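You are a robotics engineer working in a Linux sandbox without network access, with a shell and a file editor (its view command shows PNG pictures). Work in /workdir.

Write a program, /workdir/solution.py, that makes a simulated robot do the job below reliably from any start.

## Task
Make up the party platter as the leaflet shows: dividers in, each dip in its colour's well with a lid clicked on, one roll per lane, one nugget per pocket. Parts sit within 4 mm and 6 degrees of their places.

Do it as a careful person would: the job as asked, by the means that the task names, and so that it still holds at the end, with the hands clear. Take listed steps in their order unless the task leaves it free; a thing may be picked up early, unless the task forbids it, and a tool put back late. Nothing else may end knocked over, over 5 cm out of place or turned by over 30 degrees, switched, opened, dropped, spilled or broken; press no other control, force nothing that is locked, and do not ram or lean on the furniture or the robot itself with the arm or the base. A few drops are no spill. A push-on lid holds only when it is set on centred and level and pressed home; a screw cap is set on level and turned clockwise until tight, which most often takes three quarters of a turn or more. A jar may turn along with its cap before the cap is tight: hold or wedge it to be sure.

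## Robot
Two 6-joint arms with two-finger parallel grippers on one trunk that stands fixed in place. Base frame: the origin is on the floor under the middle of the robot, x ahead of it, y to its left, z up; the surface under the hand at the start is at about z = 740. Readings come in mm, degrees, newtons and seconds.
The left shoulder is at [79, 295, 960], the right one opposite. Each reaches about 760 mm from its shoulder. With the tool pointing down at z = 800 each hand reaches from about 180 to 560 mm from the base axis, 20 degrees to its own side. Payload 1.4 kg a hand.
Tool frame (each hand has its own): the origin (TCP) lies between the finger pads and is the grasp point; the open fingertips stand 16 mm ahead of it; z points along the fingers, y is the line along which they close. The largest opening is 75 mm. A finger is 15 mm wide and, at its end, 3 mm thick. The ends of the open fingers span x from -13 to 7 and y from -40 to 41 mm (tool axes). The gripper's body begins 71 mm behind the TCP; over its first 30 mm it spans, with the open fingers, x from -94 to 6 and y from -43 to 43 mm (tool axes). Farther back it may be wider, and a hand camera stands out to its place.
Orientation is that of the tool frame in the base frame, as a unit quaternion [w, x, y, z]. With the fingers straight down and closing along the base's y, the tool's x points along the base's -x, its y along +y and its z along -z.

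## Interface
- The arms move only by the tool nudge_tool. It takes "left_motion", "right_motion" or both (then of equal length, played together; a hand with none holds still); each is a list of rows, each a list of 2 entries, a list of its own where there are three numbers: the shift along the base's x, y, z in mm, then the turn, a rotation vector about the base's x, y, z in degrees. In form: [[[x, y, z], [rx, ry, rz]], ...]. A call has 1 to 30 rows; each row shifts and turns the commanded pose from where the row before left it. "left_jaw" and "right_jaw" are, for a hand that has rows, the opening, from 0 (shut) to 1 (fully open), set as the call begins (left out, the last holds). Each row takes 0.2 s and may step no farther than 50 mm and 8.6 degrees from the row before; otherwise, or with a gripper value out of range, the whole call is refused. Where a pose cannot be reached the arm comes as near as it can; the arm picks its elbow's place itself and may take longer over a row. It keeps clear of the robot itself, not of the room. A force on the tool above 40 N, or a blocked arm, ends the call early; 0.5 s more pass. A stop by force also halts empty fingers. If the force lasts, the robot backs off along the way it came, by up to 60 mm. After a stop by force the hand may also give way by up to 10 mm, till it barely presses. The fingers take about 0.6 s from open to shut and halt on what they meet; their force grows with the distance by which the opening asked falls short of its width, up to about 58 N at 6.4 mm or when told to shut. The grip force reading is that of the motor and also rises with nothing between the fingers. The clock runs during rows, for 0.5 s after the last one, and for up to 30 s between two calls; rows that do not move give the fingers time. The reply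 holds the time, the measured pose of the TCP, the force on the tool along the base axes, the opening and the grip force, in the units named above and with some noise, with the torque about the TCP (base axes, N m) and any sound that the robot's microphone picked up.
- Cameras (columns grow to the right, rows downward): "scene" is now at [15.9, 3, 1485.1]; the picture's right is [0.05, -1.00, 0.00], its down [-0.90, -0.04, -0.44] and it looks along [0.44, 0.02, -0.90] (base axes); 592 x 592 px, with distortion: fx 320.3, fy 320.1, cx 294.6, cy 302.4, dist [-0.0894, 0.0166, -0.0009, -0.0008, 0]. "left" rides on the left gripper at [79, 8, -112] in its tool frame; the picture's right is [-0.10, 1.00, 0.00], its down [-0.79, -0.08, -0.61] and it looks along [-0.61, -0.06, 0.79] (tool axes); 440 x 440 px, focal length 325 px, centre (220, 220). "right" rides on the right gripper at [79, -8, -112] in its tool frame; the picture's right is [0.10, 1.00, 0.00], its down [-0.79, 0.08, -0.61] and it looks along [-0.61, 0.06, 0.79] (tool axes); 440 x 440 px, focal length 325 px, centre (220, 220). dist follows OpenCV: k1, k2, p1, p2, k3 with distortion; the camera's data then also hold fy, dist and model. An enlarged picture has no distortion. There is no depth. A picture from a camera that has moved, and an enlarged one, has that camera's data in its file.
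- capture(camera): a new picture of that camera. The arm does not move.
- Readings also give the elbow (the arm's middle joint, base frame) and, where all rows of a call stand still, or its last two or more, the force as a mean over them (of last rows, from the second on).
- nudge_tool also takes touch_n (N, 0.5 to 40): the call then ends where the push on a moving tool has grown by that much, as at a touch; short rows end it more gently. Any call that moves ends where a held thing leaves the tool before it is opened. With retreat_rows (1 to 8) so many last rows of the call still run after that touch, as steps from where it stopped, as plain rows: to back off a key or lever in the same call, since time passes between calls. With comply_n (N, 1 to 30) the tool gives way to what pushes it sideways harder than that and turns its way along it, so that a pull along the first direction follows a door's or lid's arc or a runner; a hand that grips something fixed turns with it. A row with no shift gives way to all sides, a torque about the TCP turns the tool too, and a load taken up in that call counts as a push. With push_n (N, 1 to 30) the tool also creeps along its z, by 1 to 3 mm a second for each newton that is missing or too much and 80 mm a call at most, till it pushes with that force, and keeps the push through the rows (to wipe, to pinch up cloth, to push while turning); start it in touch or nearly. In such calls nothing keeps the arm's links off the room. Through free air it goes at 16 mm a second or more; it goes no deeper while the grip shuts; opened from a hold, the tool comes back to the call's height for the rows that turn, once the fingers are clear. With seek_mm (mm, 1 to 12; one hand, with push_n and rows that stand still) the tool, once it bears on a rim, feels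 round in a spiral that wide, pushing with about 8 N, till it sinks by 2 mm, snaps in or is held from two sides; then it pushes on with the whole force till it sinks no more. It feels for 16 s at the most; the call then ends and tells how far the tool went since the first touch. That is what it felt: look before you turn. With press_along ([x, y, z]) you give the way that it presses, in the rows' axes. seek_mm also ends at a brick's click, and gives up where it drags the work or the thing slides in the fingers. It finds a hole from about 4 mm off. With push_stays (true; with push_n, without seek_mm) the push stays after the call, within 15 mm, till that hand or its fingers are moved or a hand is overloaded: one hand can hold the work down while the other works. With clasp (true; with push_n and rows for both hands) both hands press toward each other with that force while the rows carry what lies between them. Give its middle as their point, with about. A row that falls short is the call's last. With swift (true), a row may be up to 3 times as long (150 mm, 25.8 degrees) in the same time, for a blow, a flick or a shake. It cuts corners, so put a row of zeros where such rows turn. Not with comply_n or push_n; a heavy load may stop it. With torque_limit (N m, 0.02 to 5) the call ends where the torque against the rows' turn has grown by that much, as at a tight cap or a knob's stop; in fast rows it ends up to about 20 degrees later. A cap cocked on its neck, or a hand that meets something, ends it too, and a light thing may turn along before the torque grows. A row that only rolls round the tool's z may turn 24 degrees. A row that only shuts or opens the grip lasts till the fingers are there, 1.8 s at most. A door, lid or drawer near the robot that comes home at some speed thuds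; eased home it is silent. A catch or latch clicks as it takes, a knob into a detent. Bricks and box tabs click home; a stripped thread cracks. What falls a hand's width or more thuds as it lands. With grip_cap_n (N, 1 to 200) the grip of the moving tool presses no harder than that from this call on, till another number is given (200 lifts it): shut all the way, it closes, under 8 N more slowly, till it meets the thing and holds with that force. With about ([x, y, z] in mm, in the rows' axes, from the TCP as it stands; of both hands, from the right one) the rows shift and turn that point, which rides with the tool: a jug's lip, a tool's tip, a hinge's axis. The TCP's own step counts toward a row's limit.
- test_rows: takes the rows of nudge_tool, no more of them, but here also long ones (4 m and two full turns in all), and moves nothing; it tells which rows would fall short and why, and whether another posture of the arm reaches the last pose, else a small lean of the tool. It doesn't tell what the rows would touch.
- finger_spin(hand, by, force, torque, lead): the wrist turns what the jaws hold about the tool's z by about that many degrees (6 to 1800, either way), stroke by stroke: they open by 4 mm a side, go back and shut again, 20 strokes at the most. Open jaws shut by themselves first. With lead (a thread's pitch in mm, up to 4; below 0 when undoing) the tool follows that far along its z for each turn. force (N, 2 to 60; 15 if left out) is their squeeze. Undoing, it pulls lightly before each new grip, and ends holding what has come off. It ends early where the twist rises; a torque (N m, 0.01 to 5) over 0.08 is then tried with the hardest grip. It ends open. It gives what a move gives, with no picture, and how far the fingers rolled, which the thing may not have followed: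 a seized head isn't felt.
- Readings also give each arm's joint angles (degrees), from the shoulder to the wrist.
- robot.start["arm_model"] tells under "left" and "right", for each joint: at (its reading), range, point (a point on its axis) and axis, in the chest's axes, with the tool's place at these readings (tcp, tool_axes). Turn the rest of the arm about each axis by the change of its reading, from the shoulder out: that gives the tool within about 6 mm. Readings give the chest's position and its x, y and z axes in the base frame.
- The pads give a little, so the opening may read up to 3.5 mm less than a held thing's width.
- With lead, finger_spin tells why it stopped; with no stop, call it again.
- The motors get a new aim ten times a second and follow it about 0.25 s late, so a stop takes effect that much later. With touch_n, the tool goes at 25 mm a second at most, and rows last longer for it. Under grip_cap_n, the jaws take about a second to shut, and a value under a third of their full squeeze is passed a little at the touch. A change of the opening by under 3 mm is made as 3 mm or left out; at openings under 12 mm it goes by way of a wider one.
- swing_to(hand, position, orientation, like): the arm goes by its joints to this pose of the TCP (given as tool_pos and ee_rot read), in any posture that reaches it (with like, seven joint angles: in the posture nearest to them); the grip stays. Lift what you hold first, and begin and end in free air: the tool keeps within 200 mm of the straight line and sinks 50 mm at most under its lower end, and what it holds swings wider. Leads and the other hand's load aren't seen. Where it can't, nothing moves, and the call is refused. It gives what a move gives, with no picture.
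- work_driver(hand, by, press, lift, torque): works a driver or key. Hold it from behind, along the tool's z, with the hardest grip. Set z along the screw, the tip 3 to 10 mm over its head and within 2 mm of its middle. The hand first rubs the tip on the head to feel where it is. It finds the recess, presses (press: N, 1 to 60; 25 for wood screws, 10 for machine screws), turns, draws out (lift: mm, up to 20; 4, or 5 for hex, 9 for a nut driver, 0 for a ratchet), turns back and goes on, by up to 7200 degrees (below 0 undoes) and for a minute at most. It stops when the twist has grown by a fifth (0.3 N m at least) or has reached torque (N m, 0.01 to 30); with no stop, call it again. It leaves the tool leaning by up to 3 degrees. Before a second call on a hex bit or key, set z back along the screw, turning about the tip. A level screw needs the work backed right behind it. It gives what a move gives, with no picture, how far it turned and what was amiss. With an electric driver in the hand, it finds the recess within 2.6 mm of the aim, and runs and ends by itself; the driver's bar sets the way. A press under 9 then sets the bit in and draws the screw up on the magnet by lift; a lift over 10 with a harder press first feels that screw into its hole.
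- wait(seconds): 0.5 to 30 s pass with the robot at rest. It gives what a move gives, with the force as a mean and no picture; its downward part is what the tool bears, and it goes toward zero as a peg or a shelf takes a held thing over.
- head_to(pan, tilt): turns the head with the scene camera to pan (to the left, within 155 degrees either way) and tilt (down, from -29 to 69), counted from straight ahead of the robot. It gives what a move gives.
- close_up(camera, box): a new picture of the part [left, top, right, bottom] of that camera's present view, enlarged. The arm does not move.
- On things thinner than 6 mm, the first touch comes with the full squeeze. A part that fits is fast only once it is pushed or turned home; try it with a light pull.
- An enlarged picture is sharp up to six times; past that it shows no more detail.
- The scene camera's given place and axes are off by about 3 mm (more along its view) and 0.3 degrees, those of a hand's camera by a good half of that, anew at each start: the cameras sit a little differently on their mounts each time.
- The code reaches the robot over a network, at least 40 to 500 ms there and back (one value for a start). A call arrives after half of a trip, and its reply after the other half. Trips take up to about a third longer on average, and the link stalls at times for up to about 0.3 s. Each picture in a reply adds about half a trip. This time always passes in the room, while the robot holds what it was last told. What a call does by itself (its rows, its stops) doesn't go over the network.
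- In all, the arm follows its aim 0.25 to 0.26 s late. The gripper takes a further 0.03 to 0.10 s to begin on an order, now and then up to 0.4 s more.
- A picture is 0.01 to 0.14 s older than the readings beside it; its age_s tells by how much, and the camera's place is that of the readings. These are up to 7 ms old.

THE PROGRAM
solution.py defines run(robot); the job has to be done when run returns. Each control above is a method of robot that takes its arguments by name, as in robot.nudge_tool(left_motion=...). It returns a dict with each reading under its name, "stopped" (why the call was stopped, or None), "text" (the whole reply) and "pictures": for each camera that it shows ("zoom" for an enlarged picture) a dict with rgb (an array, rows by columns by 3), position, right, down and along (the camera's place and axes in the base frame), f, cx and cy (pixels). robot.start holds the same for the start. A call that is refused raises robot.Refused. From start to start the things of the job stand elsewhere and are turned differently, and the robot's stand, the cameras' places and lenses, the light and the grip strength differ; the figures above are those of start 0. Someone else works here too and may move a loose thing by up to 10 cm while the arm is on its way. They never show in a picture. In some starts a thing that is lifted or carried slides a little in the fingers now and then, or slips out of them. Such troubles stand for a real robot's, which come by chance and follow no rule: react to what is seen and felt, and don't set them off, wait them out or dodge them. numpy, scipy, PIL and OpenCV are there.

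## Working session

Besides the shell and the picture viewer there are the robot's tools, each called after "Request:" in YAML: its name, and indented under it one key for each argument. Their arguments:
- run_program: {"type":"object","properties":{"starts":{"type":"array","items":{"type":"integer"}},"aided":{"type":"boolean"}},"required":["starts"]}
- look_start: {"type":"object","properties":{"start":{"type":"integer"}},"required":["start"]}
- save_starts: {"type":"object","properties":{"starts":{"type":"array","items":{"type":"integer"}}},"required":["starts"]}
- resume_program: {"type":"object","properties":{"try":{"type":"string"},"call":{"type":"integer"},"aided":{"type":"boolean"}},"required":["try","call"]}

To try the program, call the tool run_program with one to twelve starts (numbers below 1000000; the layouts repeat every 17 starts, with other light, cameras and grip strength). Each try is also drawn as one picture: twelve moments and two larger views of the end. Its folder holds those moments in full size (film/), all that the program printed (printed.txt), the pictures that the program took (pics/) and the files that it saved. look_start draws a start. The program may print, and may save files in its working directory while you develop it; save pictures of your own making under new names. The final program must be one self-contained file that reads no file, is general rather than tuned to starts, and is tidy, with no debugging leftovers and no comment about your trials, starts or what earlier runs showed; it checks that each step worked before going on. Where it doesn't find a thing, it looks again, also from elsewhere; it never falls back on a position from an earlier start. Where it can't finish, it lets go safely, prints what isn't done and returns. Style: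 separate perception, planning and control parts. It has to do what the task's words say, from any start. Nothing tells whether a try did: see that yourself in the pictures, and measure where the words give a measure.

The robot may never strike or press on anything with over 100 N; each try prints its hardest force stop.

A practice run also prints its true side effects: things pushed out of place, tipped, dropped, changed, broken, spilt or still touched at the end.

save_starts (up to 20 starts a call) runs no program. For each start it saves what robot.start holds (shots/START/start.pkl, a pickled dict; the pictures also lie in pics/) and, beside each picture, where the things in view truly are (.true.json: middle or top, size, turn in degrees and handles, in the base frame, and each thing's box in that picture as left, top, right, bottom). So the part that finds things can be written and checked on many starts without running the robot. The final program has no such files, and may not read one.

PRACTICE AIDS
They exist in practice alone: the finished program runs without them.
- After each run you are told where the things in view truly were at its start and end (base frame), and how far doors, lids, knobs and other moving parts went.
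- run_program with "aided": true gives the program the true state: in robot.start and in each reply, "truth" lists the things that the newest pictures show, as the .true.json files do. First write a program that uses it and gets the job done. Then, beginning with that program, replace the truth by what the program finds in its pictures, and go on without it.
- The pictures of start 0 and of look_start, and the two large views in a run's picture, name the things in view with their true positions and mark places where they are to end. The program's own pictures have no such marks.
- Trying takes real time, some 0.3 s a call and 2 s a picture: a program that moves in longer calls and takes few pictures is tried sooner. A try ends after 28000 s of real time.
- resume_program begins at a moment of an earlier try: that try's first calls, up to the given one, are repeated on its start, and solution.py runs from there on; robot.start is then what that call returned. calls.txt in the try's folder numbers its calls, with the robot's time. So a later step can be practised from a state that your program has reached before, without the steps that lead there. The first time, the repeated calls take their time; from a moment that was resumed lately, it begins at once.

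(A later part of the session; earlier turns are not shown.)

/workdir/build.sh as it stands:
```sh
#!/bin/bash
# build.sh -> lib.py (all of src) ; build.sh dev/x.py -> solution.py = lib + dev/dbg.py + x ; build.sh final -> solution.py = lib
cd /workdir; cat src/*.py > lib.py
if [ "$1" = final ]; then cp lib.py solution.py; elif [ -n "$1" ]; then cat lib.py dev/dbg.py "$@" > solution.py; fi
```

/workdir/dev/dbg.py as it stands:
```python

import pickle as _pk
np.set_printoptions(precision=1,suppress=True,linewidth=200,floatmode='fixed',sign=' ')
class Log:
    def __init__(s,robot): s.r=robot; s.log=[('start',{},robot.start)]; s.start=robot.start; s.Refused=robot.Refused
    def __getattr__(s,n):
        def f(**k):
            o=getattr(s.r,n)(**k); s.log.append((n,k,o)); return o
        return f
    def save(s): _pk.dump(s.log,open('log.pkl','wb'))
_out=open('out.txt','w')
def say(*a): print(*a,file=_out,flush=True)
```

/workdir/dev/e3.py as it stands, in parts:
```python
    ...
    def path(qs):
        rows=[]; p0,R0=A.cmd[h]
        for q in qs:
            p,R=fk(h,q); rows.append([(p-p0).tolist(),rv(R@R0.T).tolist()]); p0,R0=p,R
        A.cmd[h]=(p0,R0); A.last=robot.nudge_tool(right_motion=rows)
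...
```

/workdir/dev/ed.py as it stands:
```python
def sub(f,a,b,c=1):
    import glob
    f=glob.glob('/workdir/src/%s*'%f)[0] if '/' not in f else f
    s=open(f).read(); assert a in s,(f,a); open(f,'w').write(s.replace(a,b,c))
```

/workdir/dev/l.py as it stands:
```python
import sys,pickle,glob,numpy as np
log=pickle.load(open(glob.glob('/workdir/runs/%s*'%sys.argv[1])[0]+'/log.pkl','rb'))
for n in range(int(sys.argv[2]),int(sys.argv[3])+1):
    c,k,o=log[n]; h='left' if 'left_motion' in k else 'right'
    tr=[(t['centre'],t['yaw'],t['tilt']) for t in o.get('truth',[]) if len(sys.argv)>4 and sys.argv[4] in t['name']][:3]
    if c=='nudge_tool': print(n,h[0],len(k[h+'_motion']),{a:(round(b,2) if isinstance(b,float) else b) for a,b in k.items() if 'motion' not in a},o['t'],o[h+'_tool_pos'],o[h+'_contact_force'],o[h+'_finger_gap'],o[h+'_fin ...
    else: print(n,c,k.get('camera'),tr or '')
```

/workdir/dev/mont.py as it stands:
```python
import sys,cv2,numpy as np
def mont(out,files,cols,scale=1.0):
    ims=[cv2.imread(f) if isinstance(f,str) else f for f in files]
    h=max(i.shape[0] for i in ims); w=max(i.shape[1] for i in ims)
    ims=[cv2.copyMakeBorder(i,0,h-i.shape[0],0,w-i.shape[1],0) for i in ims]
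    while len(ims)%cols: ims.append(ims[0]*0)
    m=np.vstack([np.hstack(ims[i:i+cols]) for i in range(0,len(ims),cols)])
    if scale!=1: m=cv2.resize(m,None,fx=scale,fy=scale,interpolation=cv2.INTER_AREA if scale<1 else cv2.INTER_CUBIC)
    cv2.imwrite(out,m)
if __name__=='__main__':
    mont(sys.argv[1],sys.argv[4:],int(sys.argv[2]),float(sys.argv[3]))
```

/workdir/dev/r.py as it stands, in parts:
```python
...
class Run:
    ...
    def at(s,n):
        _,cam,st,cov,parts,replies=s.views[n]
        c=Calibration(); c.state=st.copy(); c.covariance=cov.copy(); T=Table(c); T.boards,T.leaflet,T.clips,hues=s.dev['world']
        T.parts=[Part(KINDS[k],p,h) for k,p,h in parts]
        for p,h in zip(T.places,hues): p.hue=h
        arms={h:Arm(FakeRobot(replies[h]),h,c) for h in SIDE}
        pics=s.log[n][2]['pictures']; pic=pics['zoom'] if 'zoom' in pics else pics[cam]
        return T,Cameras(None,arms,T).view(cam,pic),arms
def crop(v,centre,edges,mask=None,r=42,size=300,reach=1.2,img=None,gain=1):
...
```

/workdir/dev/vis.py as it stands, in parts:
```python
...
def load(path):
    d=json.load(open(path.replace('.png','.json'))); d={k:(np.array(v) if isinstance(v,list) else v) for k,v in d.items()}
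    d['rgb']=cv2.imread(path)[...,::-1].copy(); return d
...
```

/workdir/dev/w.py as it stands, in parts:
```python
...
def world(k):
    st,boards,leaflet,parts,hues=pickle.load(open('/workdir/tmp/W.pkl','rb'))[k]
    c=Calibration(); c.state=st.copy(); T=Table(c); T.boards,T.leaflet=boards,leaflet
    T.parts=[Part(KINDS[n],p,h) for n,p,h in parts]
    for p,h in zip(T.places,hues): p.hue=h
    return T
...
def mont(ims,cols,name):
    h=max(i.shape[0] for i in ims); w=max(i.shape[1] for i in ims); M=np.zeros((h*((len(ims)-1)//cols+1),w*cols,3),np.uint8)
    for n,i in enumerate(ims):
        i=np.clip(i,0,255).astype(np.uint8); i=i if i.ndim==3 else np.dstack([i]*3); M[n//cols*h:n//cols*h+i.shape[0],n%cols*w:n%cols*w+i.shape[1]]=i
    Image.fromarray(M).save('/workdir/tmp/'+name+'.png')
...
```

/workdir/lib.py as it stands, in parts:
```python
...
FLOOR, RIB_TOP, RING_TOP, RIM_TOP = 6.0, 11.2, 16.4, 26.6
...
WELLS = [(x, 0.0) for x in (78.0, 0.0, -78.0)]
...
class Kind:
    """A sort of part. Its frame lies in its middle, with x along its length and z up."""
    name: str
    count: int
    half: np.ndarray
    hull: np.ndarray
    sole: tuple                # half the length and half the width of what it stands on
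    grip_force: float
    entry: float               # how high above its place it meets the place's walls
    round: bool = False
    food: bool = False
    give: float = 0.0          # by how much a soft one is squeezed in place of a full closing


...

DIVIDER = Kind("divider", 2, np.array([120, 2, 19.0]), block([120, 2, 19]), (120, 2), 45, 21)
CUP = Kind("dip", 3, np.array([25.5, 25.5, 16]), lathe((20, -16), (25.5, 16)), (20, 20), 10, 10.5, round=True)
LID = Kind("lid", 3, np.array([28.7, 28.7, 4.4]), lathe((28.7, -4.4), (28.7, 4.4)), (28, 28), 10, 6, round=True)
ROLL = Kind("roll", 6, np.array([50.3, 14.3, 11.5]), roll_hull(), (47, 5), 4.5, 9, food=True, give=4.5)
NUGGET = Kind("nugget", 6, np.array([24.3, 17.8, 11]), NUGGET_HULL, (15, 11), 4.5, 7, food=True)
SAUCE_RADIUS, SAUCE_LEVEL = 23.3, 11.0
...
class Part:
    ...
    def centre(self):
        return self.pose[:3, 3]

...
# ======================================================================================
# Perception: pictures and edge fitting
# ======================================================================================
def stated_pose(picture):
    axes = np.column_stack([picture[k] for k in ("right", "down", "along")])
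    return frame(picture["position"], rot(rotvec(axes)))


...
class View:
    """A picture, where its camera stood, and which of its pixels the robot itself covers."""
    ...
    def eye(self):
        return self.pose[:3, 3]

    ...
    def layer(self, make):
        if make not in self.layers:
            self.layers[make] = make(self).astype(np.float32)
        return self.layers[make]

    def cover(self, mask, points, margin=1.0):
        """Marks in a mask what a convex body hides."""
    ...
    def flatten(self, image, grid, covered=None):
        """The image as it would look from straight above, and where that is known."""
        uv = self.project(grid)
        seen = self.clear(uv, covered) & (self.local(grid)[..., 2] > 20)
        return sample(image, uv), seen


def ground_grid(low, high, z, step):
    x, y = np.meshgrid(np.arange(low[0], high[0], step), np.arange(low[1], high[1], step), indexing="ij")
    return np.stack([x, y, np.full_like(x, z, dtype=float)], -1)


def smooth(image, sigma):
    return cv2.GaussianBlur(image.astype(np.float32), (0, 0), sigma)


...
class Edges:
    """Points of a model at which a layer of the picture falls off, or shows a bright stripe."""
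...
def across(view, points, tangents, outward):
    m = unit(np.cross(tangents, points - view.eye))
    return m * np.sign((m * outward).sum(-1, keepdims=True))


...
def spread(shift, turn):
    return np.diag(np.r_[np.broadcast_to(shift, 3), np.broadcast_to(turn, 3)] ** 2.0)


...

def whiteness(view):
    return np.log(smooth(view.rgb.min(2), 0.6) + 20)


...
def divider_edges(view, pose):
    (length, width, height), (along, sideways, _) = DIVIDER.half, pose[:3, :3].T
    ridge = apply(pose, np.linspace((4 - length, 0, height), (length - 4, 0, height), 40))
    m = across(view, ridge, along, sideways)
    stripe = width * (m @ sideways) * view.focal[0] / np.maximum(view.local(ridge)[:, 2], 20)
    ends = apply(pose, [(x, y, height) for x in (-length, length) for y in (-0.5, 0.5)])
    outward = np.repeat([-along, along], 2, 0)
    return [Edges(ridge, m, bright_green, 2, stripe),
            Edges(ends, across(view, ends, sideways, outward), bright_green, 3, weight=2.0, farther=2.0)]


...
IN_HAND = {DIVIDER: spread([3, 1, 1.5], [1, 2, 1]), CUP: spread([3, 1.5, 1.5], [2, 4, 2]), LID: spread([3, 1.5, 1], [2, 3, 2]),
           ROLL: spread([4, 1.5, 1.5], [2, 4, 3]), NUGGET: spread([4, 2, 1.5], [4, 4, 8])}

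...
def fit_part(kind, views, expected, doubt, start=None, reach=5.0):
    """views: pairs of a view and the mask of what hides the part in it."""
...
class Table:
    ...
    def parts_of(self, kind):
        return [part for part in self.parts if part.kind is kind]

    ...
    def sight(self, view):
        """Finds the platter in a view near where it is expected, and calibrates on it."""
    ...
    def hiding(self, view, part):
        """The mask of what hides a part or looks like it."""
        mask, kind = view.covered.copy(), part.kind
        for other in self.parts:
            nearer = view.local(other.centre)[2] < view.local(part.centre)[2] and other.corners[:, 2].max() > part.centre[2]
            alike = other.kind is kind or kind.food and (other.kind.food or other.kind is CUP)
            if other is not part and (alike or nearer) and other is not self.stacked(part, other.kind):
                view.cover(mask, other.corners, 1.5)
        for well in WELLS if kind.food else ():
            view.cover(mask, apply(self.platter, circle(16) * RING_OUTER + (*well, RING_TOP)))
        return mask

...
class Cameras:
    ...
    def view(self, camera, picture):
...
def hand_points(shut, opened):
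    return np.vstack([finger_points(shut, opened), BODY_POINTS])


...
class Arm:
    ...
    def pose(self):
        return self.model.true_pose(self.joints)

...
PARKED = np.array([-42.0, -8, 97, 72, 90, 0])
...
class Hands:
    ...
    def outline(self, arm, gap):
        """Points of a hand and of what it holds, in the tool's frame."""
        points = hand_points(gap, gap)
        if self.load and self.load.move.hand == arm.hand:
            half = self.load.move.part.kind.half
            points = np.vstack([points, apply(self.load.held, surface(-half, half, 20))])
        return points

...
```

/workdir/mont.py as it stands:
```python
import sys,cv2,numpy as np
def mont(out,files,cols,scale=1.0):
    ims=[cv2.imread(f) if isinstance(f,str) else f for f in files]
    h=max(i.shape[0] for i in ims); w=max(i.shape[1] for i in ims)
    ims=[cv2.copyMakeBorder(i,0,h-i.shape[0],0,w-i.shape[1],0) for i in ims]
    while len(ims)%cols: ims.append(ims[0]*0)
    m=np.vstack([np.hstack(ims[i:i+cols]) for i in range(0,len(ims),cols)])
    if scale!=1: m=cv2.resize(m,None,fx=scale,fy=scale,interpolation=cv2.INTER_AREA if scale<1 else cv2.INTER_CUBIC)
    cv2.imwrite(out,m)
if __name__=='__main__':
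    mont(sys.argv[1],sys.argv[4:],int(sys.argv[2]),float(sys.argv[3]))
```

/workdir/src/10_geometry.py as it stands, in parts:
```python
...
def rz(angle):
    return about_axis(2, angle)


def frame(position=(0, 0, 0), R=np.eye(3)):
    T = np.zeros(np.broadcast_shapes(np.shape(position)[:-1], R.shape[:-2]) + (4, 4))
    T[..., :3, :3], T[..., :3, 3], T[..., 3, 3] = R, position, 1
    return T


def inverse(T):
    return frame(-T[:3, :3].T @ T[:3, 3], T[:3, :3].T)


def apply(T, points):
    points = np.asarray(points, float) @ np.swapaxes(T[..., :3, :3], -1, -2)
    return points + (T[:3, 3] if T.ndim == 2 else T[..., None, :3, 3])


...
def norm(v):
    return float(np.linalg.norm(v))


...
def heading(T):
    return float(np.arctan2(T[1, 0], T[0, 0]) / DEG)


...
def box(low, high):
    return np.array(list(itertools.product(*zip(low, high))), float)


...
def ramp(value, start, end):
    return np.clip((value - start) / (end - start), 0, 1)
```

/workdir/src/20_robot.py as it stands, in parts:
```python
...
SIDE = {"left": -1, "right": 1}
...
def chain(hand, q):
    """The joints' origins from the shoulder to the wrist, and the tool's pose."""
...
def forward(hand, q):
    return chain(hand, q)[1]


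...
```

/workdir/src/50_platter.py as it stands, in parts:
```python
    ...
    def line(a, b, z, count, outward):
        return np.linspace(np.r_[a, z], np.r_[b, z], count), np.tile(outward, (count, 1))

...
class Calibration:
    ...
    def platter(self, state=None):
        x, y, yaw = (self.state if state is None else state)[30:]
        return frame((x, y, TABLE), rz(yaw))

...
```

View /workdir/start0/pics/000_scene.png

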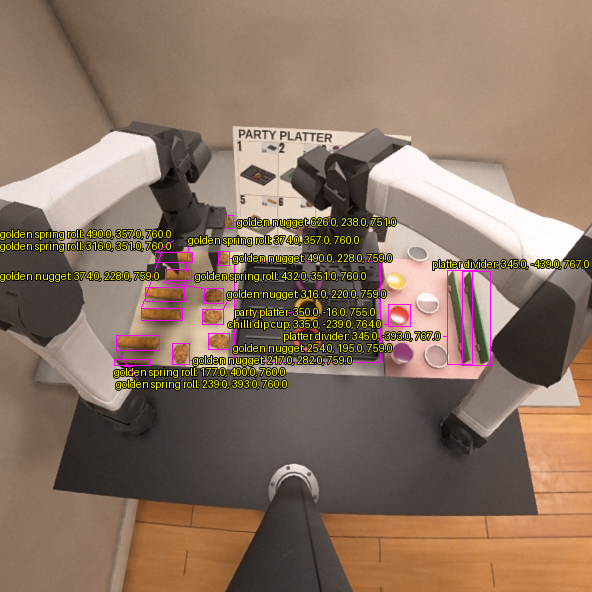

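```bash
cd /workdir && grep -v "^  sight\|not to be seen" runs/017_start8/out.txt | cut -c1-190 | head -150 | tail -112
```

```text
  down #184 8 miss [ 0.9  0.6  0.6 -0.2 -0.4 -0.0] 
  shut 49.6 10.2
  held #188 [ 0.3  0.5  0.5  0.1  2.2  0.1] ('dip', 44, 53) platter (186, 203) 
  down #195 7 miss [ 1.1  0.2 -0.1  0.1 -0.4 -0.1] 
  put #198 (35, 60) [ 1.4 -0.8 -0.0] [ 1.6  3.1] 
#198 t429 MOVE r dip(386,-188)->(322,33) c0.0 y0 t0 l0 a0 g51/66/60
  gone #200 [('lid', array([ 385.8, -274.5,  752.4]))]
  gone #201 [('lid', array([ 385.8, -274.5,  752.4]))]
#201 SETBACK something near the dip has been moved (58, 60)
  gone #205 [('lid', array([ 385.8, -274.5,  752.4]))]
#205 survey [2, 3, 3, 6, 6]
#205 t41 MOVE l dip(403,33)->(400,33) c0.0 y-120 t5 l0 a0 g50/66/60
  seen #208 [-3.0 -0.0  0.7 -0.5  5.0  0.1] (45, 60) 
  down #216 8 miss [ 1.5 -1.5  1.2 -0.2 -0.1  0.1] 
  shut 49.6 8.4
  held #220 [ 0.8 -0.7  1.6  0.6  3.8 -0.1] ('dip', 51, 54) platter (191, 198) 
  down #227 7 miss [ 0.5 -0.4  0.4 -0.0  0.4  0.0] 
  put #230 (43, 60) [-0.3 -1.2  0.8] [ 1.5  1.0] 
#230 t491 MOVE l dip(477,33)->(478,34) c0.3 y75 t-5 l0 a0 g50/66/60
  seen #233 [ 0.8  0.4  1.3  4.5 -5.4 -0.5] (54, 60) 
  down #241 8 miss [ 0.9 -1.3  1.1  0.1  0.2 -0.2] 
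  shut 49.6 10.8
  held #245 [ 1.4  0.9  0.2  0.3  4.1  0.3] ('dip', 49, 52) platter (130, 146) 
  down #250 5 miss [ 1.4 -0.1 10.8 -0.2 -0.3  0.1] JAM
  held #252 [-0.9 -0.3 -0.1  0.2  0.2  0.1] ('dip', 49, 50) platter (116, 125) 
  down #259 7 miss [-0.0 -0.2  0.5  0.0 -0.0  0.0] 
  put #262 (57, 60) [ 0.4 -0.1  1.1] [ 1.1  0.5] 
#262 t441 MOVE r dip(385,-188)->(323,33) c0.0 y90 t0 l0 a0 g51/66/60
  seen #267 [-1.2  0.5  0.3  0.8  0.7 -0.0] (60, 60) ERR [-0.4  0.6  0.4] yaw 0 tilt 0
  down #275 8 miss [-0.3  0.6  0.0 -0.2  0.1 -0.1] 
  shut 49.8 10.9
  held #279 [ 0.6 -0.1 -0.6 -0.1  1.6 -0.0] ('dip', 50, 53) platter (131, 134) ERR [ 0.3 -1.5  1.4] yaw 0 tilt 1
  down #291 12 miss [ 1.0  0.2  1.2 -0.2 -0.2 -0.0] 
  put #294 (49, 60) [ 0.2  0.7  1.0] [ 1.3  0.3] ERR [ 1.4 -0.8  1.0] yaw 0 tilt 0
#294 t622 MOVE r lid(445,-244)->(479,33) c0.9 y45 t20 l0 a0 g57/72/66
  seen #296 [-0.6 -0.3  0.3  0.3  0.3 -0.0] (114, 120) 
  down #303 7 miss [-0.5  0.4 -0.4  0.1 -0.1  0.1] 
  shut 56.4 13.6
  held #308 [-0.4 -1.6  0.7  1.1 -1.3 -0.3] ('lid', 55, 76) platter (63, 66) 
  down #315 7 miss [ 0.7  0.5 -0.2 -0.0 -0.1  0.1] 
  put #318 (75, 76) [-1.5 -0.3  0.5] [ 1.7  0.4] 
  down #327 5 miss [ 2.7 -1.7  4.6 -0.2 -0.6  0.3] JAM
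  push 12 None [ 2.2 -0.3 -8.4  0.3 -0.9  0.1] [0.8, -2.1, 10.2]  
  push 22 snap [-0.1 -0.9 -3.7  0.6 -0.8  0.1] [-3.4, 0.5, 18.4]  
#330 t679 MOVE r lid(291,-276)->(401,33) c0.2 y75 t5 l0 a0 g56/72/66
  seen #336 [-2.1  1.7  0.0  0.5  0.2  0.0] (120, 120) 
  down #343 7 miss [-0.3 -0.2  0.3 -0.1 -0.2 -0.1] 
  shut 56.8 12.3
  held #348 [ 2.1  0.0 -0.4 -0.3  0.7  0.1] ('lid', 70, 99) platter (110, 110) 
  down #355 7 miss [ 0.5  0.9  4.1  0.4 -0.4  0.0] JAM
  held #357 [-0.7  0.6  0.3 -0.6  6.4  0.0] ('lid', 69, 99) platter (100, 104) 
  down #369 12 miss [-0.3 -0.6  0.1 -0.1  0.1 -0.1] 
  put #372 (119, 120) [-0.2 -1.0  0.4] [ 1.1  0.5] 
  down #382 6 miss [ 0.1  0.3 -0.5 -0.1  0.1 -0.2] 
  push 12 None [-0.3 -0.8 -3.3 -0.2  0.1 -0.1] [2.0, -0.9, 10.4]  
  push 22 snap [ 0.1 -0.9 -3.5 -0.6  0.1 -0.1] [1.1, 0.9, 20.5]  
#385 t797 MOVE r lid(565,-232)->(323,33) c0.5 y120 t0 l0 a0 g56/72/62
  seen #391 [-1.6  1.4  0.9  0.2  0.1  0.0] (119, 120) 
  down #396 5 miss [ 3.8  0.9  8.3  0.2 -0.5 -0.1] JAM
#396 SETBACK the fingers do not get down beside the lid (119, 120)
#402 survey [2, 3, 3, 6, 6]
#402 t831 MOVE l roll(365,398)->(500,139) c0.6 y180 t0 l0 a0 g28/43/33
  seen #404 [-0.0  2.5 -0.2  0.1  0.0 -0.7] (122, 122) ERR [-0.4  0.3 -0.7] yaw -0 tilt 0
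  down #412 8 miss [ 2.2  0.6 -0.1  0.1 -0.4  0.1] 
#413 SETBACK the left arm was stopped: stopped in row 4 (left hand): the held thing left the tool; the commanded pose is now the measured one (122, 122)
  gone #418 [('roll', array([ 365.6,  401.3,  759.3]))]
#418 survey [2, 3, 3, 5, 6]
  reply #419 {'heard': 'thud, thud'}
#420 look left [ 195.0  420.0  755.0] True
#422 look left [ 195.0  280.0  755.0] True
#424 look left [ 640.0  420.0  755.0] True
#426 look left [ 640.0  280.0  755.0] True
#428 look left [ 420.0  420.0  755.0] True
#431 look right [ 420.0 -208.0  755.0] True
#434 look left [ 420.0  280.0  755.0] True
#437 look right [ 420.0 -348.0  755.0] True
#437 t948 MOVE l roll(250,398)->(500,139) c0.8 y180 t0 l0 a0 g28/43/33
  gone #440 [('roll', array([ 166.1,  347.6,  751.5]))]
  seen #441 [-0.0  2.7 -0.2  0.3  0.1 -0.6] (122, 122) ERR [-0.0  0.3 -0.7] yaw -0 tilt 2
  down #450 9 miss [ 1.2  0.1  0.7  0.1 -0.4  0.1] 
#451 SETBACK the left arm was stopped: stopped in row 4 (left hand): the held thing left the tool; the commanded pose is now the measured one (122, 122)
  gone #456 [('roll', array([ 250.0,  401.3,  759.3]))]
#456 survey [2, 3, 3, 5, 6]
  reply #457 {'heard': 'thud'}
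#458 look left [ 195.0  420.0  755.0] True
#460 look left [ 195.0  280.0  755.0] True
#462 look left [ 640.0  420.0  755.0] True
#464 look left [ 640.0  280.0  755.0] True
#466 look left [ 420.0  420.0  755.0] True
#469 look right [ 420.0 -208.0  755.0] True
#472 look left [ 420.0  280.0  755.0] True
#475 look right [ 420.0 -348.0  755.0] True
#475 t1047 MOVE l roll(307,404)->(500,139) c1.1 y0 t0 l0 a0 g28/43/33
  seen #478 [-0.7 -0.8 -0.2 -1.8  0.1 -0.7] (119, 122) ERR [-0.9 -3.2 -0.7] yaw -0 tilt 0
  down #487 9 miss [-1.1 -0.2  0.4  0.2 -0.2  0.3] 
#488 SETBACK the left arm was stopped: stopped in row 4 (left hand): the held thing left the tool; the commanded pose is now the measured one (119, 122)
  gone #493 [('roll', array([ 307.1,  403.8,  759.3]))]
#493 survey [2, 3, 3, 5, 6]
  reply #494 {'heard': 'thud'}
#495 look left [ 195.0  420.0  755.0] True
#497 look left [ 195.0  280.0  755.0] True
#499 look left [ 640.0  420.0  755.0] True
#501 look left [ 640.0  280.0  755.0] True
#503 look left [ 420.0  420.0  755.0] True
#503 t1116 MOVE l roll(490,466)->(500,139) c1.2 y0 t0 l0 a0 g28/43/33
  seen #505 [ 2.1  2.5 -0.8  0.8  1.8  1.2] (118, 121) ERR [ 0.0 -0.2 -1.3] yaw -1 tilt 2
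  down #514 9 miss [-1.7  0.9 -2.6  0.1  0.4  0.0] 
#515 SETBACK the left arm was stopped: stopped in row 4 (left hand): the held thing left the tool; the commanded pose is now the measured one (118, 121)
  gone #520 [('roll', array([ 493.0,  468.8,  758.7]))]
#520 survey [2, 3, 3, 5, 6]
  reply #521 {'heard': 'thud'}
#522 look left [ 195.0  420.0  755.0] True
```

```bash
cd /workdir && grep -v "^  sight\|not to be seen\|look" runs/017_start8/out.txt | cut -c1-220 | tail -n +135 | grep -i "MOVE\|SETBACK" | head -40; ls runs/017_start8; python3 - <<'E'
import sys; sys.path[:0]=['dev']
from w import *
for k in range(17):
    T=world(k); print(k,T.platter[:2,3],round(heading(T.platter)),'boards',[b[:2,3] for b in T.boards],'ymax',max(p.centre[1] for p in T.parts).round(),'ymin',min(p.centre[1] for p in T.parts).round())
E
```

```text
#559 t1244 MOVE l roll(313,409)->(500,139) c1.9 y0 t0 l0 a-15 g28/43/33
#571 SETBACK the left arm was stopped: stopped in row 4 (left hand): the held thing left the tool; the commanded pose is now the measured one (117, 117)
#576 t1285 MOVE l roll(164,450)->(500,139) c1.8 y0 t-10 l0 a2 g28/43/33
#578 SETBACK the roll is not where it was (9, 27)
#601 t1351 MOVE l roll(164,450)->(500,139) c1.8 y0 t-10 l0 a1 g28/43/33
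#604 SETBACK the roll is not where it was (5, 22)
#608 t1373 MOVE l roll(280,464)->(500,139) c0.9 y0 t0 l0 a0 g28/43/33
#617 SETBACK the fingers do not get down beside the roll (89, 117)
#622 t1398 MOVE l roll(279,464)->(500,139) c1.7 y0 t0 l0 a0 g28/43/33
#631 SETBACK the fingers do not get down beside the roll (99, 117)
#636 t1423 MOVE l roll(279,464)->(500,139) c1.5 y0 t0 l0 a0 g28/43/33
#651 SETBACK the fingers do not get down beside the roll (99, 116)
#656 t1457 MOVE l roll(280,464)->(500,139) c1.7 y0 t0 l0 a0 g28/43/33
#665 SETBACK the fingers do not get down beside the roll (105, 116)
#670 t1481 MOVE l roll(164,450)->(500,139) c1.4 y0 t-10 l0 a1 g28/43/33
#672 SETBACK the roll is not where it was (17, 36)
#676 t1492 MOVE l roll(280,464)->(500,139) c0.9 y0 t0 l0 a0 g28/43/33
#686 SETBACK the fingers do not get down beside the roll (109, 116)
#691 t1517 MOVE l roll(164,450)->(500,139) c2.0 y0 t-10 l-6 a1 g28/43/33
#693 SETBACK the roll is not where it was (4, 23)
#697 t1528 MOVE l roll(164,450)->(500,139) c1.5 y0 t-10 l0 a1 g28/43/33
#699 SETBACK the roll is not where it was (3, 19)
#703 t1538 MOVE l roll(359,334)->(500,139) c2.5 y0 t10 l-6 a-1 g28/43/33
#732 t1595 MOVE l roll(164,450)->(460,139) c1.9 y0 t-20 l0 a3 g28/43/33
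#734 SETBACK the roll is not where it was (16, 50)
#738 t1607 MOVE l roll(279,464)->(460,139) c2.2 y0 t0 l0 a14 g28/43/33
#748 SETBACK the fingers do not get down beside the roll (114, 118)
#753 t1633 MOVE l roll(279,464)->(460,139) c2.1 y0 t0 l-6 a0 g28/43/33
#762 SETBACK the fingers do not get down beside the roll (107, 112)
#767 t1658 MOVE l roll(164,450)->(460,139) c1.7 y0 t-10 l0 a2 g28/43/33
#769 SETBACK the roll is not where it was (5, 22)
#773 t1668 MOVE l roll(164,450)->(460,139) c2.1 y0 t-10 l0 a1 g28/43/33
#775 SETBACK the roll is not where it was (2, 17)
#779 t1679 MOVE l roll(279,464)->(460,139) c1.2 y0 t0 l0 a0 g28/43/33
#788 SETBACK the fingers do not get down beside the roll (109, 114)
#793 t1703 MOVE l roll(164,450)->(460,139) c1.9 y0 t-10 l0 a1 g28/43/33
#795 SETBACK the roll is not where it was (4, 20)
#799 t1714 MOVE l roll(164,450)->(460,139) c1.5 y0 t-10 l0 a1 g28/43/33
#801 SETBACK the roll is not where it was (4, 20)
#805 t1724 MOVE l roll(279,464)->(460,139) c1.9 y0 t10 l0 a-1 g28/43/33
calls.txt
dev.pkl
film
film.png
log.pkl
out.txt
pics
printed.txt
solution.py
0 [349.0 -16.2] 0 boards [array([ 340.5,  298.0]), array([ 348.5, -330.0])] ymax 400.0 ymin -439.0
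1 [408.3 -14.1] 0 boards [array([ 423.0,  316.0]), array([ 444.0, -331.0])] ymax 429.0 ymin -439.0
2 [ 351.3   32.8] 0 boards [array([ 346.0,  345.0]), array([ 346.0, -283.0])] ymax 468.0 ymin -390.0
3 [401.0 -72.0] -1 boards [array([ 347.0,  252.5]), array([ 332.0, -394.5])] ymax 312.0 ymin -507.0
4 [ 317.0   20.8] 2 boards [array([ 337.5,  386.0]), array([ 338.5, -314.0])] ymax 475.0 ymin -422.0
5 [ 341.8   48.6] 1 boards [array([ 328.0,  375.5]), array([ 347.0, -280.5])] ymax 479.0 ymin -388.0
6 [ 346.5   45.3] -3 boards [array([ 326.0,  369.0]), array([ 335.0, -299.0])] ymax 460.0 ymin -408.0
7 [463.4 -53.5] -1 boards [array([ 434.0,  284.0]), array([ 444.0, -379.0])] ymax 374.0 ymin -488.0
8 [ 400.2   33.2] 0 boards [array([ 393.5,  344.0]), array([ 394.5, -279.0])] ymax 489.0 ymin -389.0
9 [400.6 -15.7] 0 boards [array([ 388.5,  297.0]), array([ 386.5, -341.0])] ymax 441.0 ymin -450.0
10 [ 449.3   34.0] 0 boards [array([ 441.0,  347.0]), array([ 432.0, -292.0])] ymax 486.0 ymin -399.0
11 [385.0  -7.4] 1 boards [array([ 385.5,  316.5]), array([ 392.5, -340.5])] ymax 430.0 ymin -449.0
12 [440.4 -23.0] 1 boards [array([ 376.5,  297.5]), array([ 391.5, -345.5])] ymax 411.0 ymin -454.0
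13 [ 417.9   21.5] 1 boards [array([ 376.0,  361.0]), array([ 394.0, -299.0])] ymax 484.0 ymin -408.0
14 [ 352.2  107.8] 5 boards [array([ 341.0,  442.5]), array([ 349.0, -229.5])] ymax 505.0 ymin -338.0
15 [449.0 -67.1] 0 boards [array([ 441.5,  246.5]), array([ 423.5, -397.5])] ymax 304.0 ymin -506.0
16 [ 375.6   30.6] 2 boards [array([ 334.5,  365.0]), array([ 330.5, -293.0])] ymax 452.0 ymin -401.0
```

```bash
cd /workdir && python3 mont.py tmp/a.png 6 0.5 $(for k in $(seq 0 16); do ls shots/$k/pics/*scene.png; done)
```

```text
(no output)
```

View /workdir/tmp/a.png

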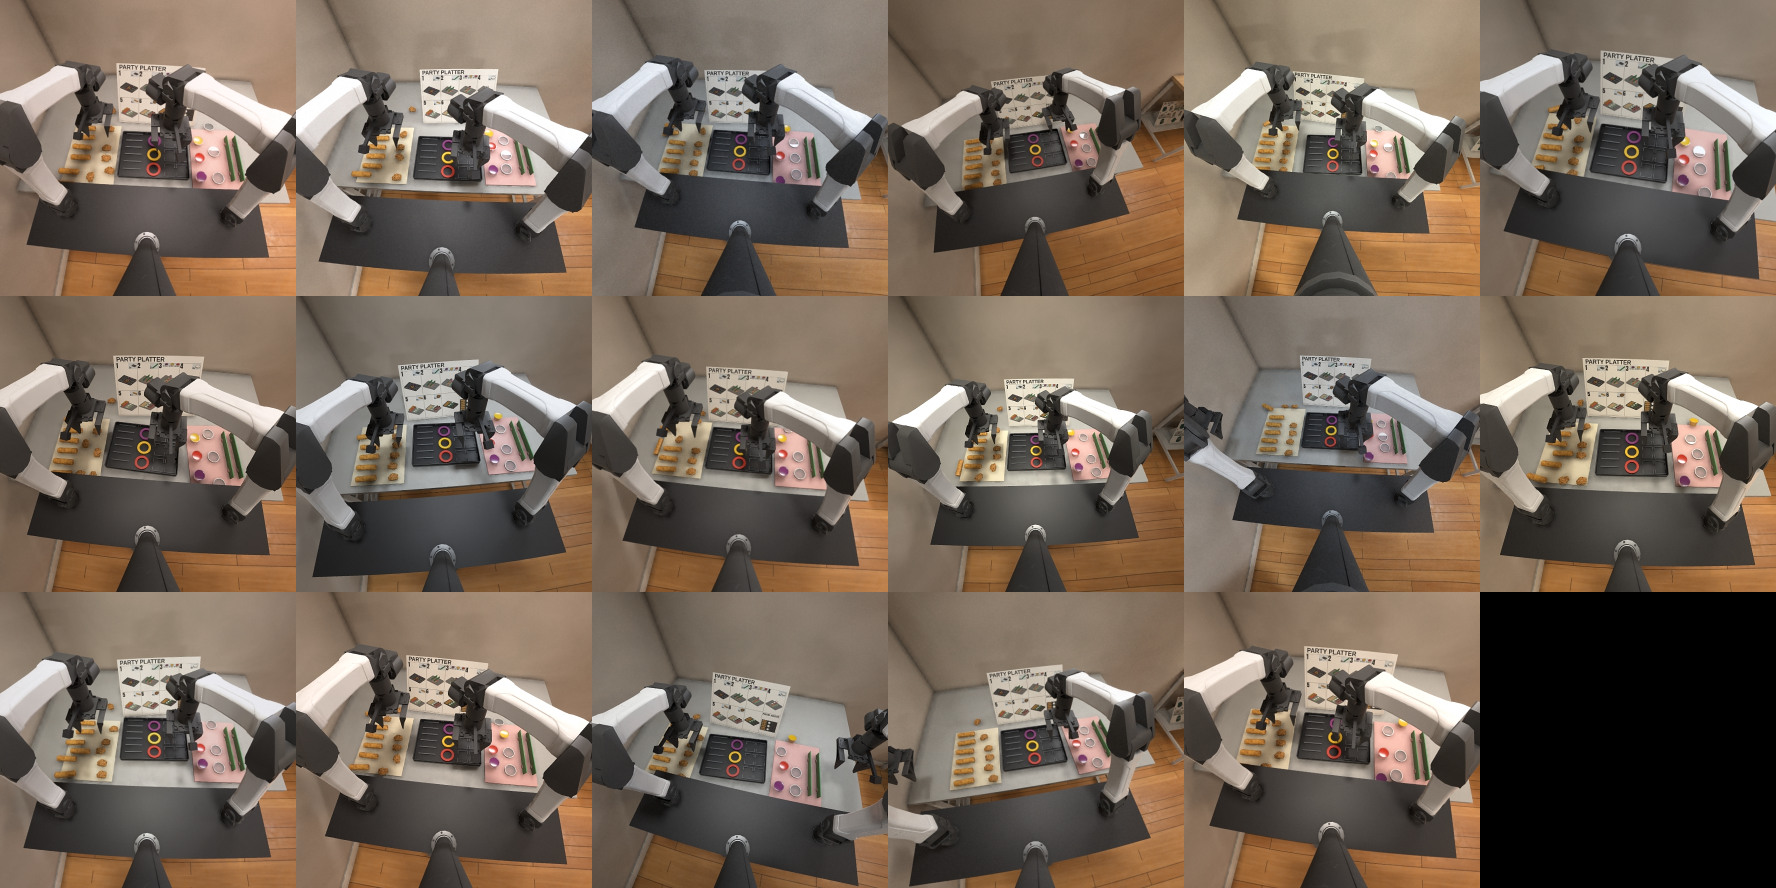

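```bash
cd /workdir && cat > dev/w2.py <<'E'
import sys; sys.path[:0]=['dev']
from w import *
ims=[]
for k in (10,15,7,8,14,1):
    st=pickle.load(open('shots/%d/start.pkl'%k,'rb')); pic=st['pictures']['scene']; v=View(pic,stated_pose(pic),'scene')
    g=ground_grid((0,-900),(1100,900),740,3)[::-1,::-1]
    im,seen=v.flatten(v.rgb,g.copy()); im=(im*seen[...,None]).astype(np.uint8).copy()
    for y in (500,600,700,-600,-700): cv2.line(im,(int((900-y)/3),0),(int((900-y)/3),366),(255,0,0),1)
    for x in (800,900): cv2.line(im,(0,int((1100-x)/3)),(600,int((1100-x)/3)),(255,0,0),1)
    cv2.putText(im,str(k),(5,20),0,0.7,(0,0,0),2); ims.append(im)
mont(ims,3,'a')
E
python3 dev/w2.py; grep -A3 "^#608\|^#622\|^#636" runs/017_start8/out.txt | cut -c1-200;  python3 dev/l.py 017_start8 610 618
```

```text
#608 survey [2, 3, 3, 6, 6]
#608 t1373 MOVE l roll(280,464)->(500,139) c0.9 y0 t0 l0 a0 g28/43/33
  seen #610 [-1.6 -0.2 -0.0 -1.6 -2.0  0.6] (89, 117) ERR [-0.4 -2.0  0.5] yaw -1 tilt 166
  down #617 7 miss [-0.2  0.2  7.8  0.0  0.1  0.0] JAM
#617 SETBACK the fingers do not get down beside the roll (89, 117)
#622 survey [2, 3, 3, 6, 6]
#622 t1398 MOVE l roll(279,464)->(500,139) c1.7 y0 t0 l0 a0 g28/43/33
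  seen #624 [-1.7  0.3 -0.2 -1.1 -0.7  0.5] (99, 117) ERR [-0.9 -2.5  0.2] yaw -1 tilt 171
  down #631 7 miss [ 0.2 -0.6  7.3 -0.0  0.2  0.2] JAM
#631 SETBACK the fingers do not get down beside the roll (99, 117)
#636 survey [2, 3, 3, 6, 6]
#636 t1423 MOVE l roll(279,464)->(500,139) c1.5 y0 t0 l0 a0 g28/43/33
  seen #638 [-1.6  0.2 -0.1 -1.1 -0.2  0.2] (99, 116) ERR [-0.7 -1.6  0.3] yaw -0 tilt 171
  down #651 13 miss [-0.9 -0.8  8.0 -0.3 -0.1 -0.2] JAM
#651 SETBACK the fingers do not get down beside the roll (99, 116)
610 capture left 
611 l 7 {} 1381.7 [276.5, 475.9, 804.4] [0.7, 0.3, 0.4] 42.0 0.0   
612 l 7 {} 1383.6 [277.0, 477.3, 798.9] [0.7, -0.1, 0.5] 42.0 0.0   
613 l 5 {} 1385.2 [276.1, 477.6, 794.0] [1.1, -1.2, 0.5] 42.0 0.1   
614 l 3 {} 1386.3 [274.1, 477.0, 792.1] [-0.3, -0.2, 0.5] 42.0 0.0   
615 l 7 {} 1388.4 [275.3, 477.2, 786.8] [-0.6, -0.5, 0.8] 42.0 0.1   
616 l 5 {} 1389.9 [276.6, 477.0, 784.3] [-0.4, -0.6, 2.1] 42.0 0.0   
617 l 7 {} 1391.9 [275.1, 477.8, 781.3] [0.5, -1.1, 6.4] 42.0 0.1   
618 l 10 {} 1394.4 [277.1, 477.0, 814.6] [1.5, 1.3, -1.1] 42.0 0.1   
```

View /workdir/tmp/a.png

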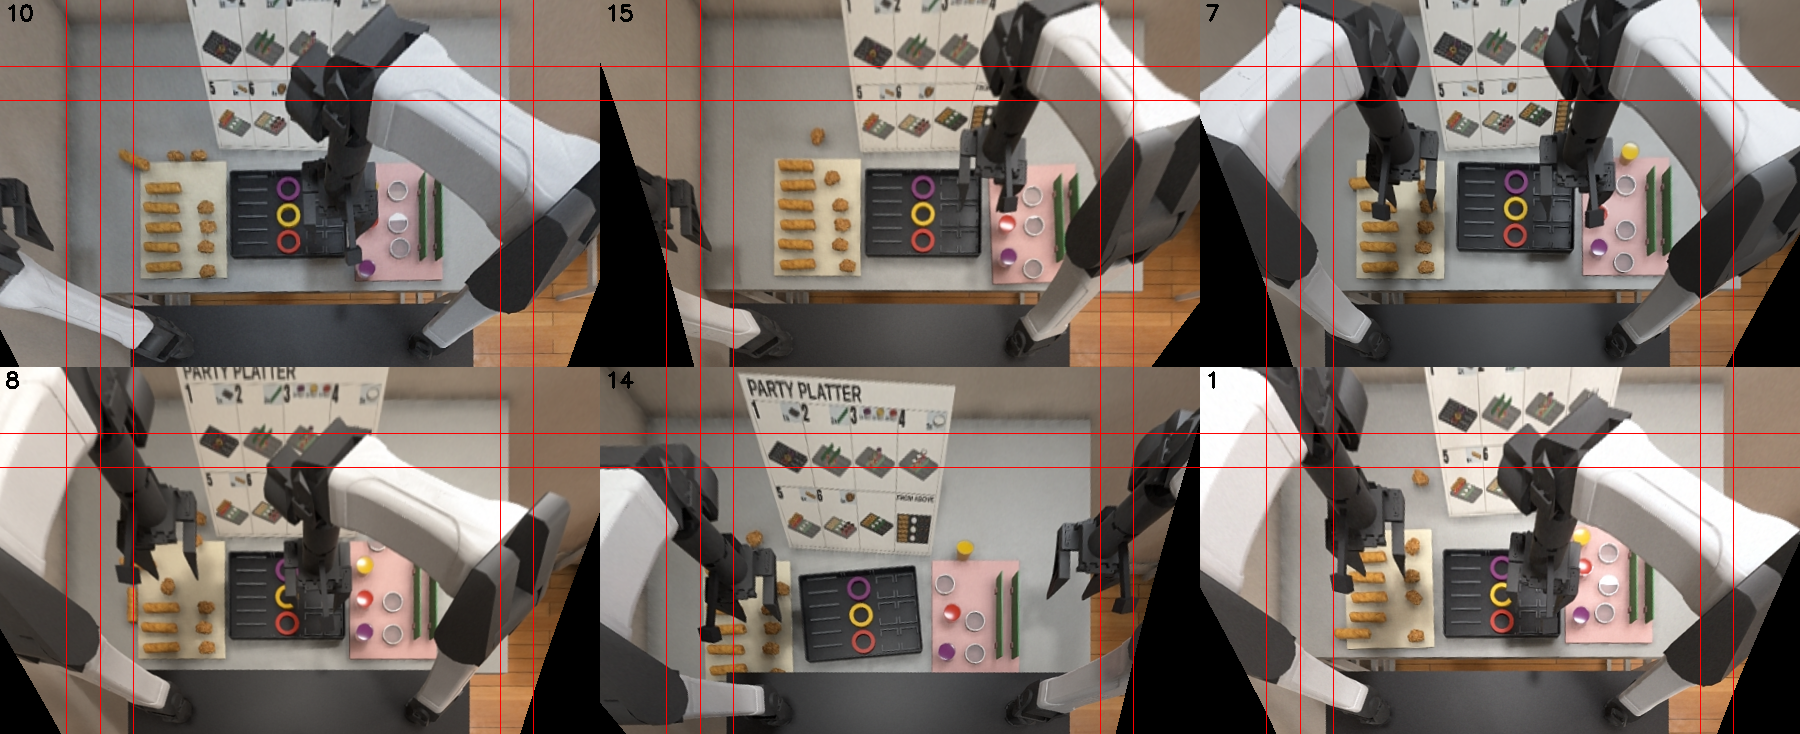

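```bash
cd /workdir && grep "SETBACK" runs/017_start8/out.txt | cut -d' ' -f3-12 | sort | uniq -c | sort -rn | head; grep "MOVE" runs/017_start8/out.txt | awk '{print $4,$5}' | tail -32 | uniq -c; cat > dev/w2.py <<'E'
import sys; sys.path[:0]=['dev']
from w import *
ims=[]
for k in (10,15,7,3,14,1):
    st=pickle.load(open('shots/%d/start.pkl'%k,'rb')); pic=st['pictures']['scene']; v=View(pic,stated_pose(pic),'scene')
    g=ground_grid((-900,200),(300,1200),0,3)[::-1,::-1]
    im,seen=v.flatten(v.rgb,g.copy()); im=(im*seen[...,None]).astype(np.uint8).copy()
    y0=world(k).platter[1,3]
    for y in (y0+600,y0+700,y0+800): cv2.line(im,(int((1200-y)/3),0),(int((1200-y)/3),400),(255,0,0),1)
    cv2.putText(im,str(k),(5,20),0,0.7,(0,0,0),2); ims.append(im)
mont(ims,6,'a')
for h in SIDE:
    P=apply(forward(h,PARKED),hand_points(75,75)); print(P.min(0),P.max(0),chain(h,PARKED)[0])
E
python3 dev/w2.py
```

```text
     21 the left arm was stopped: stopped in row 4 (left
      6 the left arm was stopped: stopped in row 5 (left
      5 the left arm was stopped: stopped in row 17 (left
      5 the left arm was stopped: stopped in row 13 (left
      4 the left arm was stopped: stopped in row 15 (left
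      3 the roll is not where it was (6, 24)
      3 the roll is not where it was (4, 20)
      3 the left arm was stopped: stopped in row 3 (left
      3 the left arm was stopped: stopped in row 16 (left
      2 the roll is not where it was (7, 25)
      2 l roll(192,597)->(420,139)
      1 l roll(193,597)->(420,139)
      1 l roll(185,601)->(420,139)
      6 l roll(192,597)->(420,139)
      1 l roll(165,462)->(420,139)
      5 l roll(192,597)->(420,139)
      1 l roll(165,462)->(420,139)
      1 l roll(192,597)->(420,139)
      2 l roll(165,462)->(420,139)
      2 l roll(192,597)->(420,139)
      1 l roll(165,462)->(420,139)
      5 l roll(192,597)->(420,139)
      1 l roll(165,462)->(420,139)
      1 l roll(192,597)->(420,139)
      1 l roll(184,601)->(420,139)
      1 l roll(192,597)->(420,139)
[  139.0   369.2  1027.5] [  343.2   562.3  1289.3] [[   74.9   313.4   960.0]
 [   47.6   288.8  1221.4]
 [  228.8   452.0  1285.7]
 [  246.7   468.1  1215.7]]
[ 139.0 -562.3 1027.5] [ 343.2 -369.2 1289.3] [[  74.9 -313.4  960.0]
 [  47.6 -288.8 1221.4]
 [ 228.8 -452.0 1285.7]
 [ 246.7 -468.1 1215.7]]
```

View /workdir/tmp/a.png

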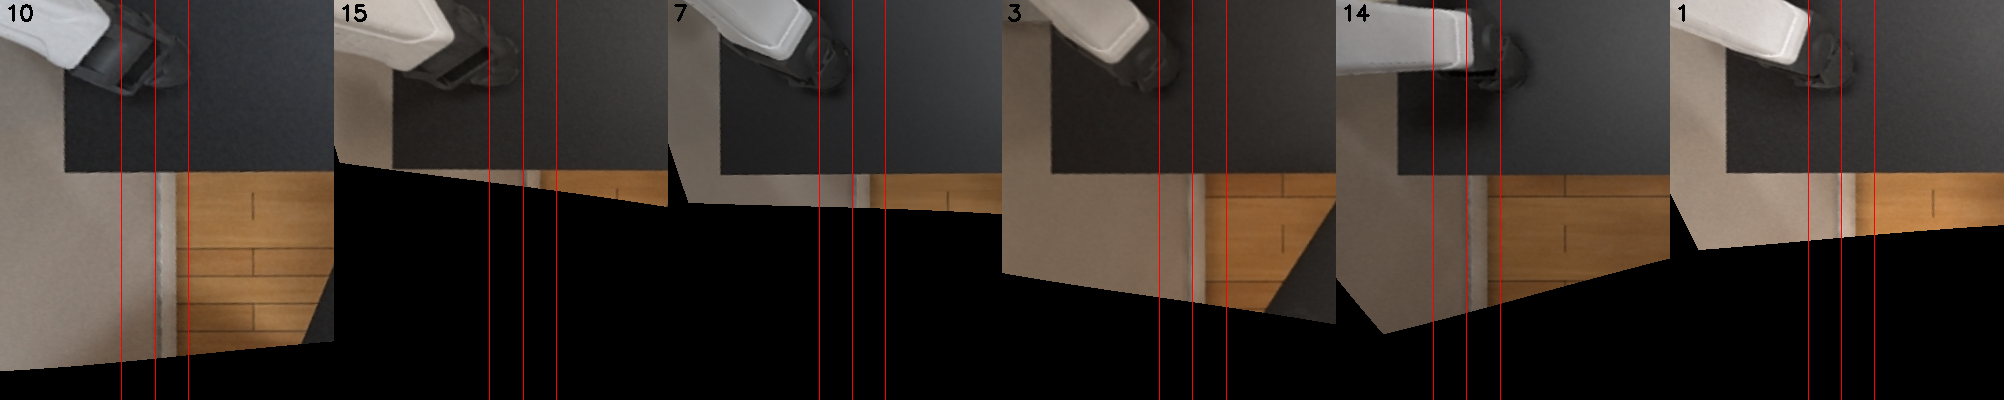

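```bash
cd /workdir && cp -r src tmp/src_ctx6 && python3 - <<'E'
import sys; sys.path[:0]=['dev']
from ed import *
# parts
sub('30','''    entry: float               # how high above its place it meets the place's walls
''','''    entry: float               # how high above its place it meets the place's walls
    near_enough: tuple         # how many mm and degrees from its place it may seem to be
''')
sub('30','''    give: float = 0.0          # by how much a soft one is squeezed in place of a full closing
''','''    give: float = 0.0          # by how much a soft one may be squeezed in the grip
''')
sub('30','''(120, 2), 45, 21)''','''(120, 2), 45, 21, (3.8, 3))''')
sub('30','''(20, 20), 10, 10.5, round=True)''','''(20, 20), 10, 10.5, (4, 8), round=True)''')
sub('30','''(28, 28), 10, 6, round=True)''','''(28, 28), 10, 6, (2.6, 4), round=True)''')
sub('30','''4.5, 9, food=True, give=4.5)''','''4, 9, (2.8, 4), food=True, give=6)''')
sub('30','''4.5, 7, food=True)''','''4.5, 7, (2.8, 4), food=True)''')
# sight
sub('55','''def whiteness(view):''','''def green(view):
    """Even all over a divider, so that it falls off at its outline."""
    return ramp(view.layer(greenness) / (smooth(view.rgb[..., 1], 0.7) + 25), 0.03, 0.2)


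def whiteness(view):''')
sub('55','''    ends = apply(pose, [(x, y, height) for x in (-length, length) for y in (-0.5, 0.5)])
    outward = np.repeat([-along, along], 2, 0)
    return [Edges(ridge, m, bright_green, 2, stripe),
            Edges(ends, across(view, ends, sideways, outward), bright_green, 3, weight=2.0, farther=2.0)]''',
'''    eye = apply(inverse(pose), view.eye)[0]
    ends = apply(pose, [(x, y, -height if eye / x > 1 else height) for x in (-length, length) for y in (-0.5, 0.5)])
    outward = np.repeat([-along, along], 2, 0)
    return [Edges(ridge, m, bright_green, 2, stripe),
            Edges(ends, across(view, ends, sideways, outward), green, 0.1, weight=2.0, farther=2.0)]''')
sub('55','ROLL: spread([4, 1.5, 1.5], [2, 4, 3])','ROLL: spread([4, 1.5, 1.5], [1.2, 1.2, 3])')
sub('60','''        for well in WELLS if kind.food else ():''','''        for side in (-1, 1) if kind is DIVIDER else ():
            view.cover(mask, apply(self.platter, box((-3.2, -170, 0), (0, 170, RIM_TOP)) * [side, 1, 1] + [side * 125, 0, 0]))
        for well in WELLS if kind.food else ():''')
E
./build.sh; cat > dev/d3.py <<'E'
from r import *
def truth_div(R,n,near):
    c=[t for m in (n,n-1,n-2) for t in R.log[m][2].get('truth',[]) if 'divider' in t['name']]
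    t=min(c,key=lambda t:norm(np.array(t['centre'])-near)); return frame(t['centre'],rz(t['yaw']+90)),t
ims=[]
for name,ns in (('017_start7',(46,56,86)),('017_start8',(46,55,89,105))):
    R=Run(name)
    for n in ns:
        T,v,arms=R.at(n); p=max(T.parts_of(DIVIDER),key=lambda p:p.centre[2])
        tr,t=truth_div(R,n,p.centre)
        T0,v0,_=R.at(n-1)
        m=T.hiding(v,p); T.sight(v)
        A=np.kron(np.eye(2),arms['right'].pose[:3,:3])
        f=fit_part(DIVIDER,[(v,m)],p.pose,A@IN_HAND[DIVIDER]@A.T,reach=7)
        print(name,n,v.camera,'prior',p.centre-tr[:3,3],'fit',f.pose[:3,3]-tr[:3,3],f.matched,f.visible,t['tilt'])
        P=f.pose@frame(R=rz(0 if p.pose[0,0]>0 else 180))
        for x in (-120,120):
            c=apply(P,[x,0,0]); ims.append(crop(v,c,divider_edges(v,f.pose),m,26,260,img=v.rgb*(1-.4*v.covered[...,None]),gain=1.3))
            ims.append(crop(v,c,divider_edges(v,f.pose),m,26,260,img=v.layer(green)*200))
mont(ims[0::4]+ims[1::4]+ims[2::4]+ims[3::4],7,'a')
E
python3 dev/d3.py
```

```text
017_start7 46 scene prior [ 2.6 -0.2 -1.6] fit [ 2.1 -0.1 -1.7] 4 4 0
017_start7 56 scene prior [ 2.0 -0.3 -1.7] fit [ 2.0 -0.3 -1.7] 3 3 4
017_start7 86 scene prior [ 3.2  0.1 -1.8] fit [ 3.0  0.2 -1.9] 4 4 0
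017_start8 46 scene prior [-3.0 -0.7 -0.3] fit [-0.2 -0.7  0.8] 2 2 0
017_start8 55 scene prior [-1.7 -2.9  0.7] fit [-0.9 -2.9  1.0] 2 2 3
017_start8 89 scene prior [-22.4   2.4   0.0] fit [-22.4   2.4   0.0] 0 0 0
017_start8 105 scene prior [-6.0 -1.0  1.2] fit [-1.3 -1.0  2.6] 3 3 1
```

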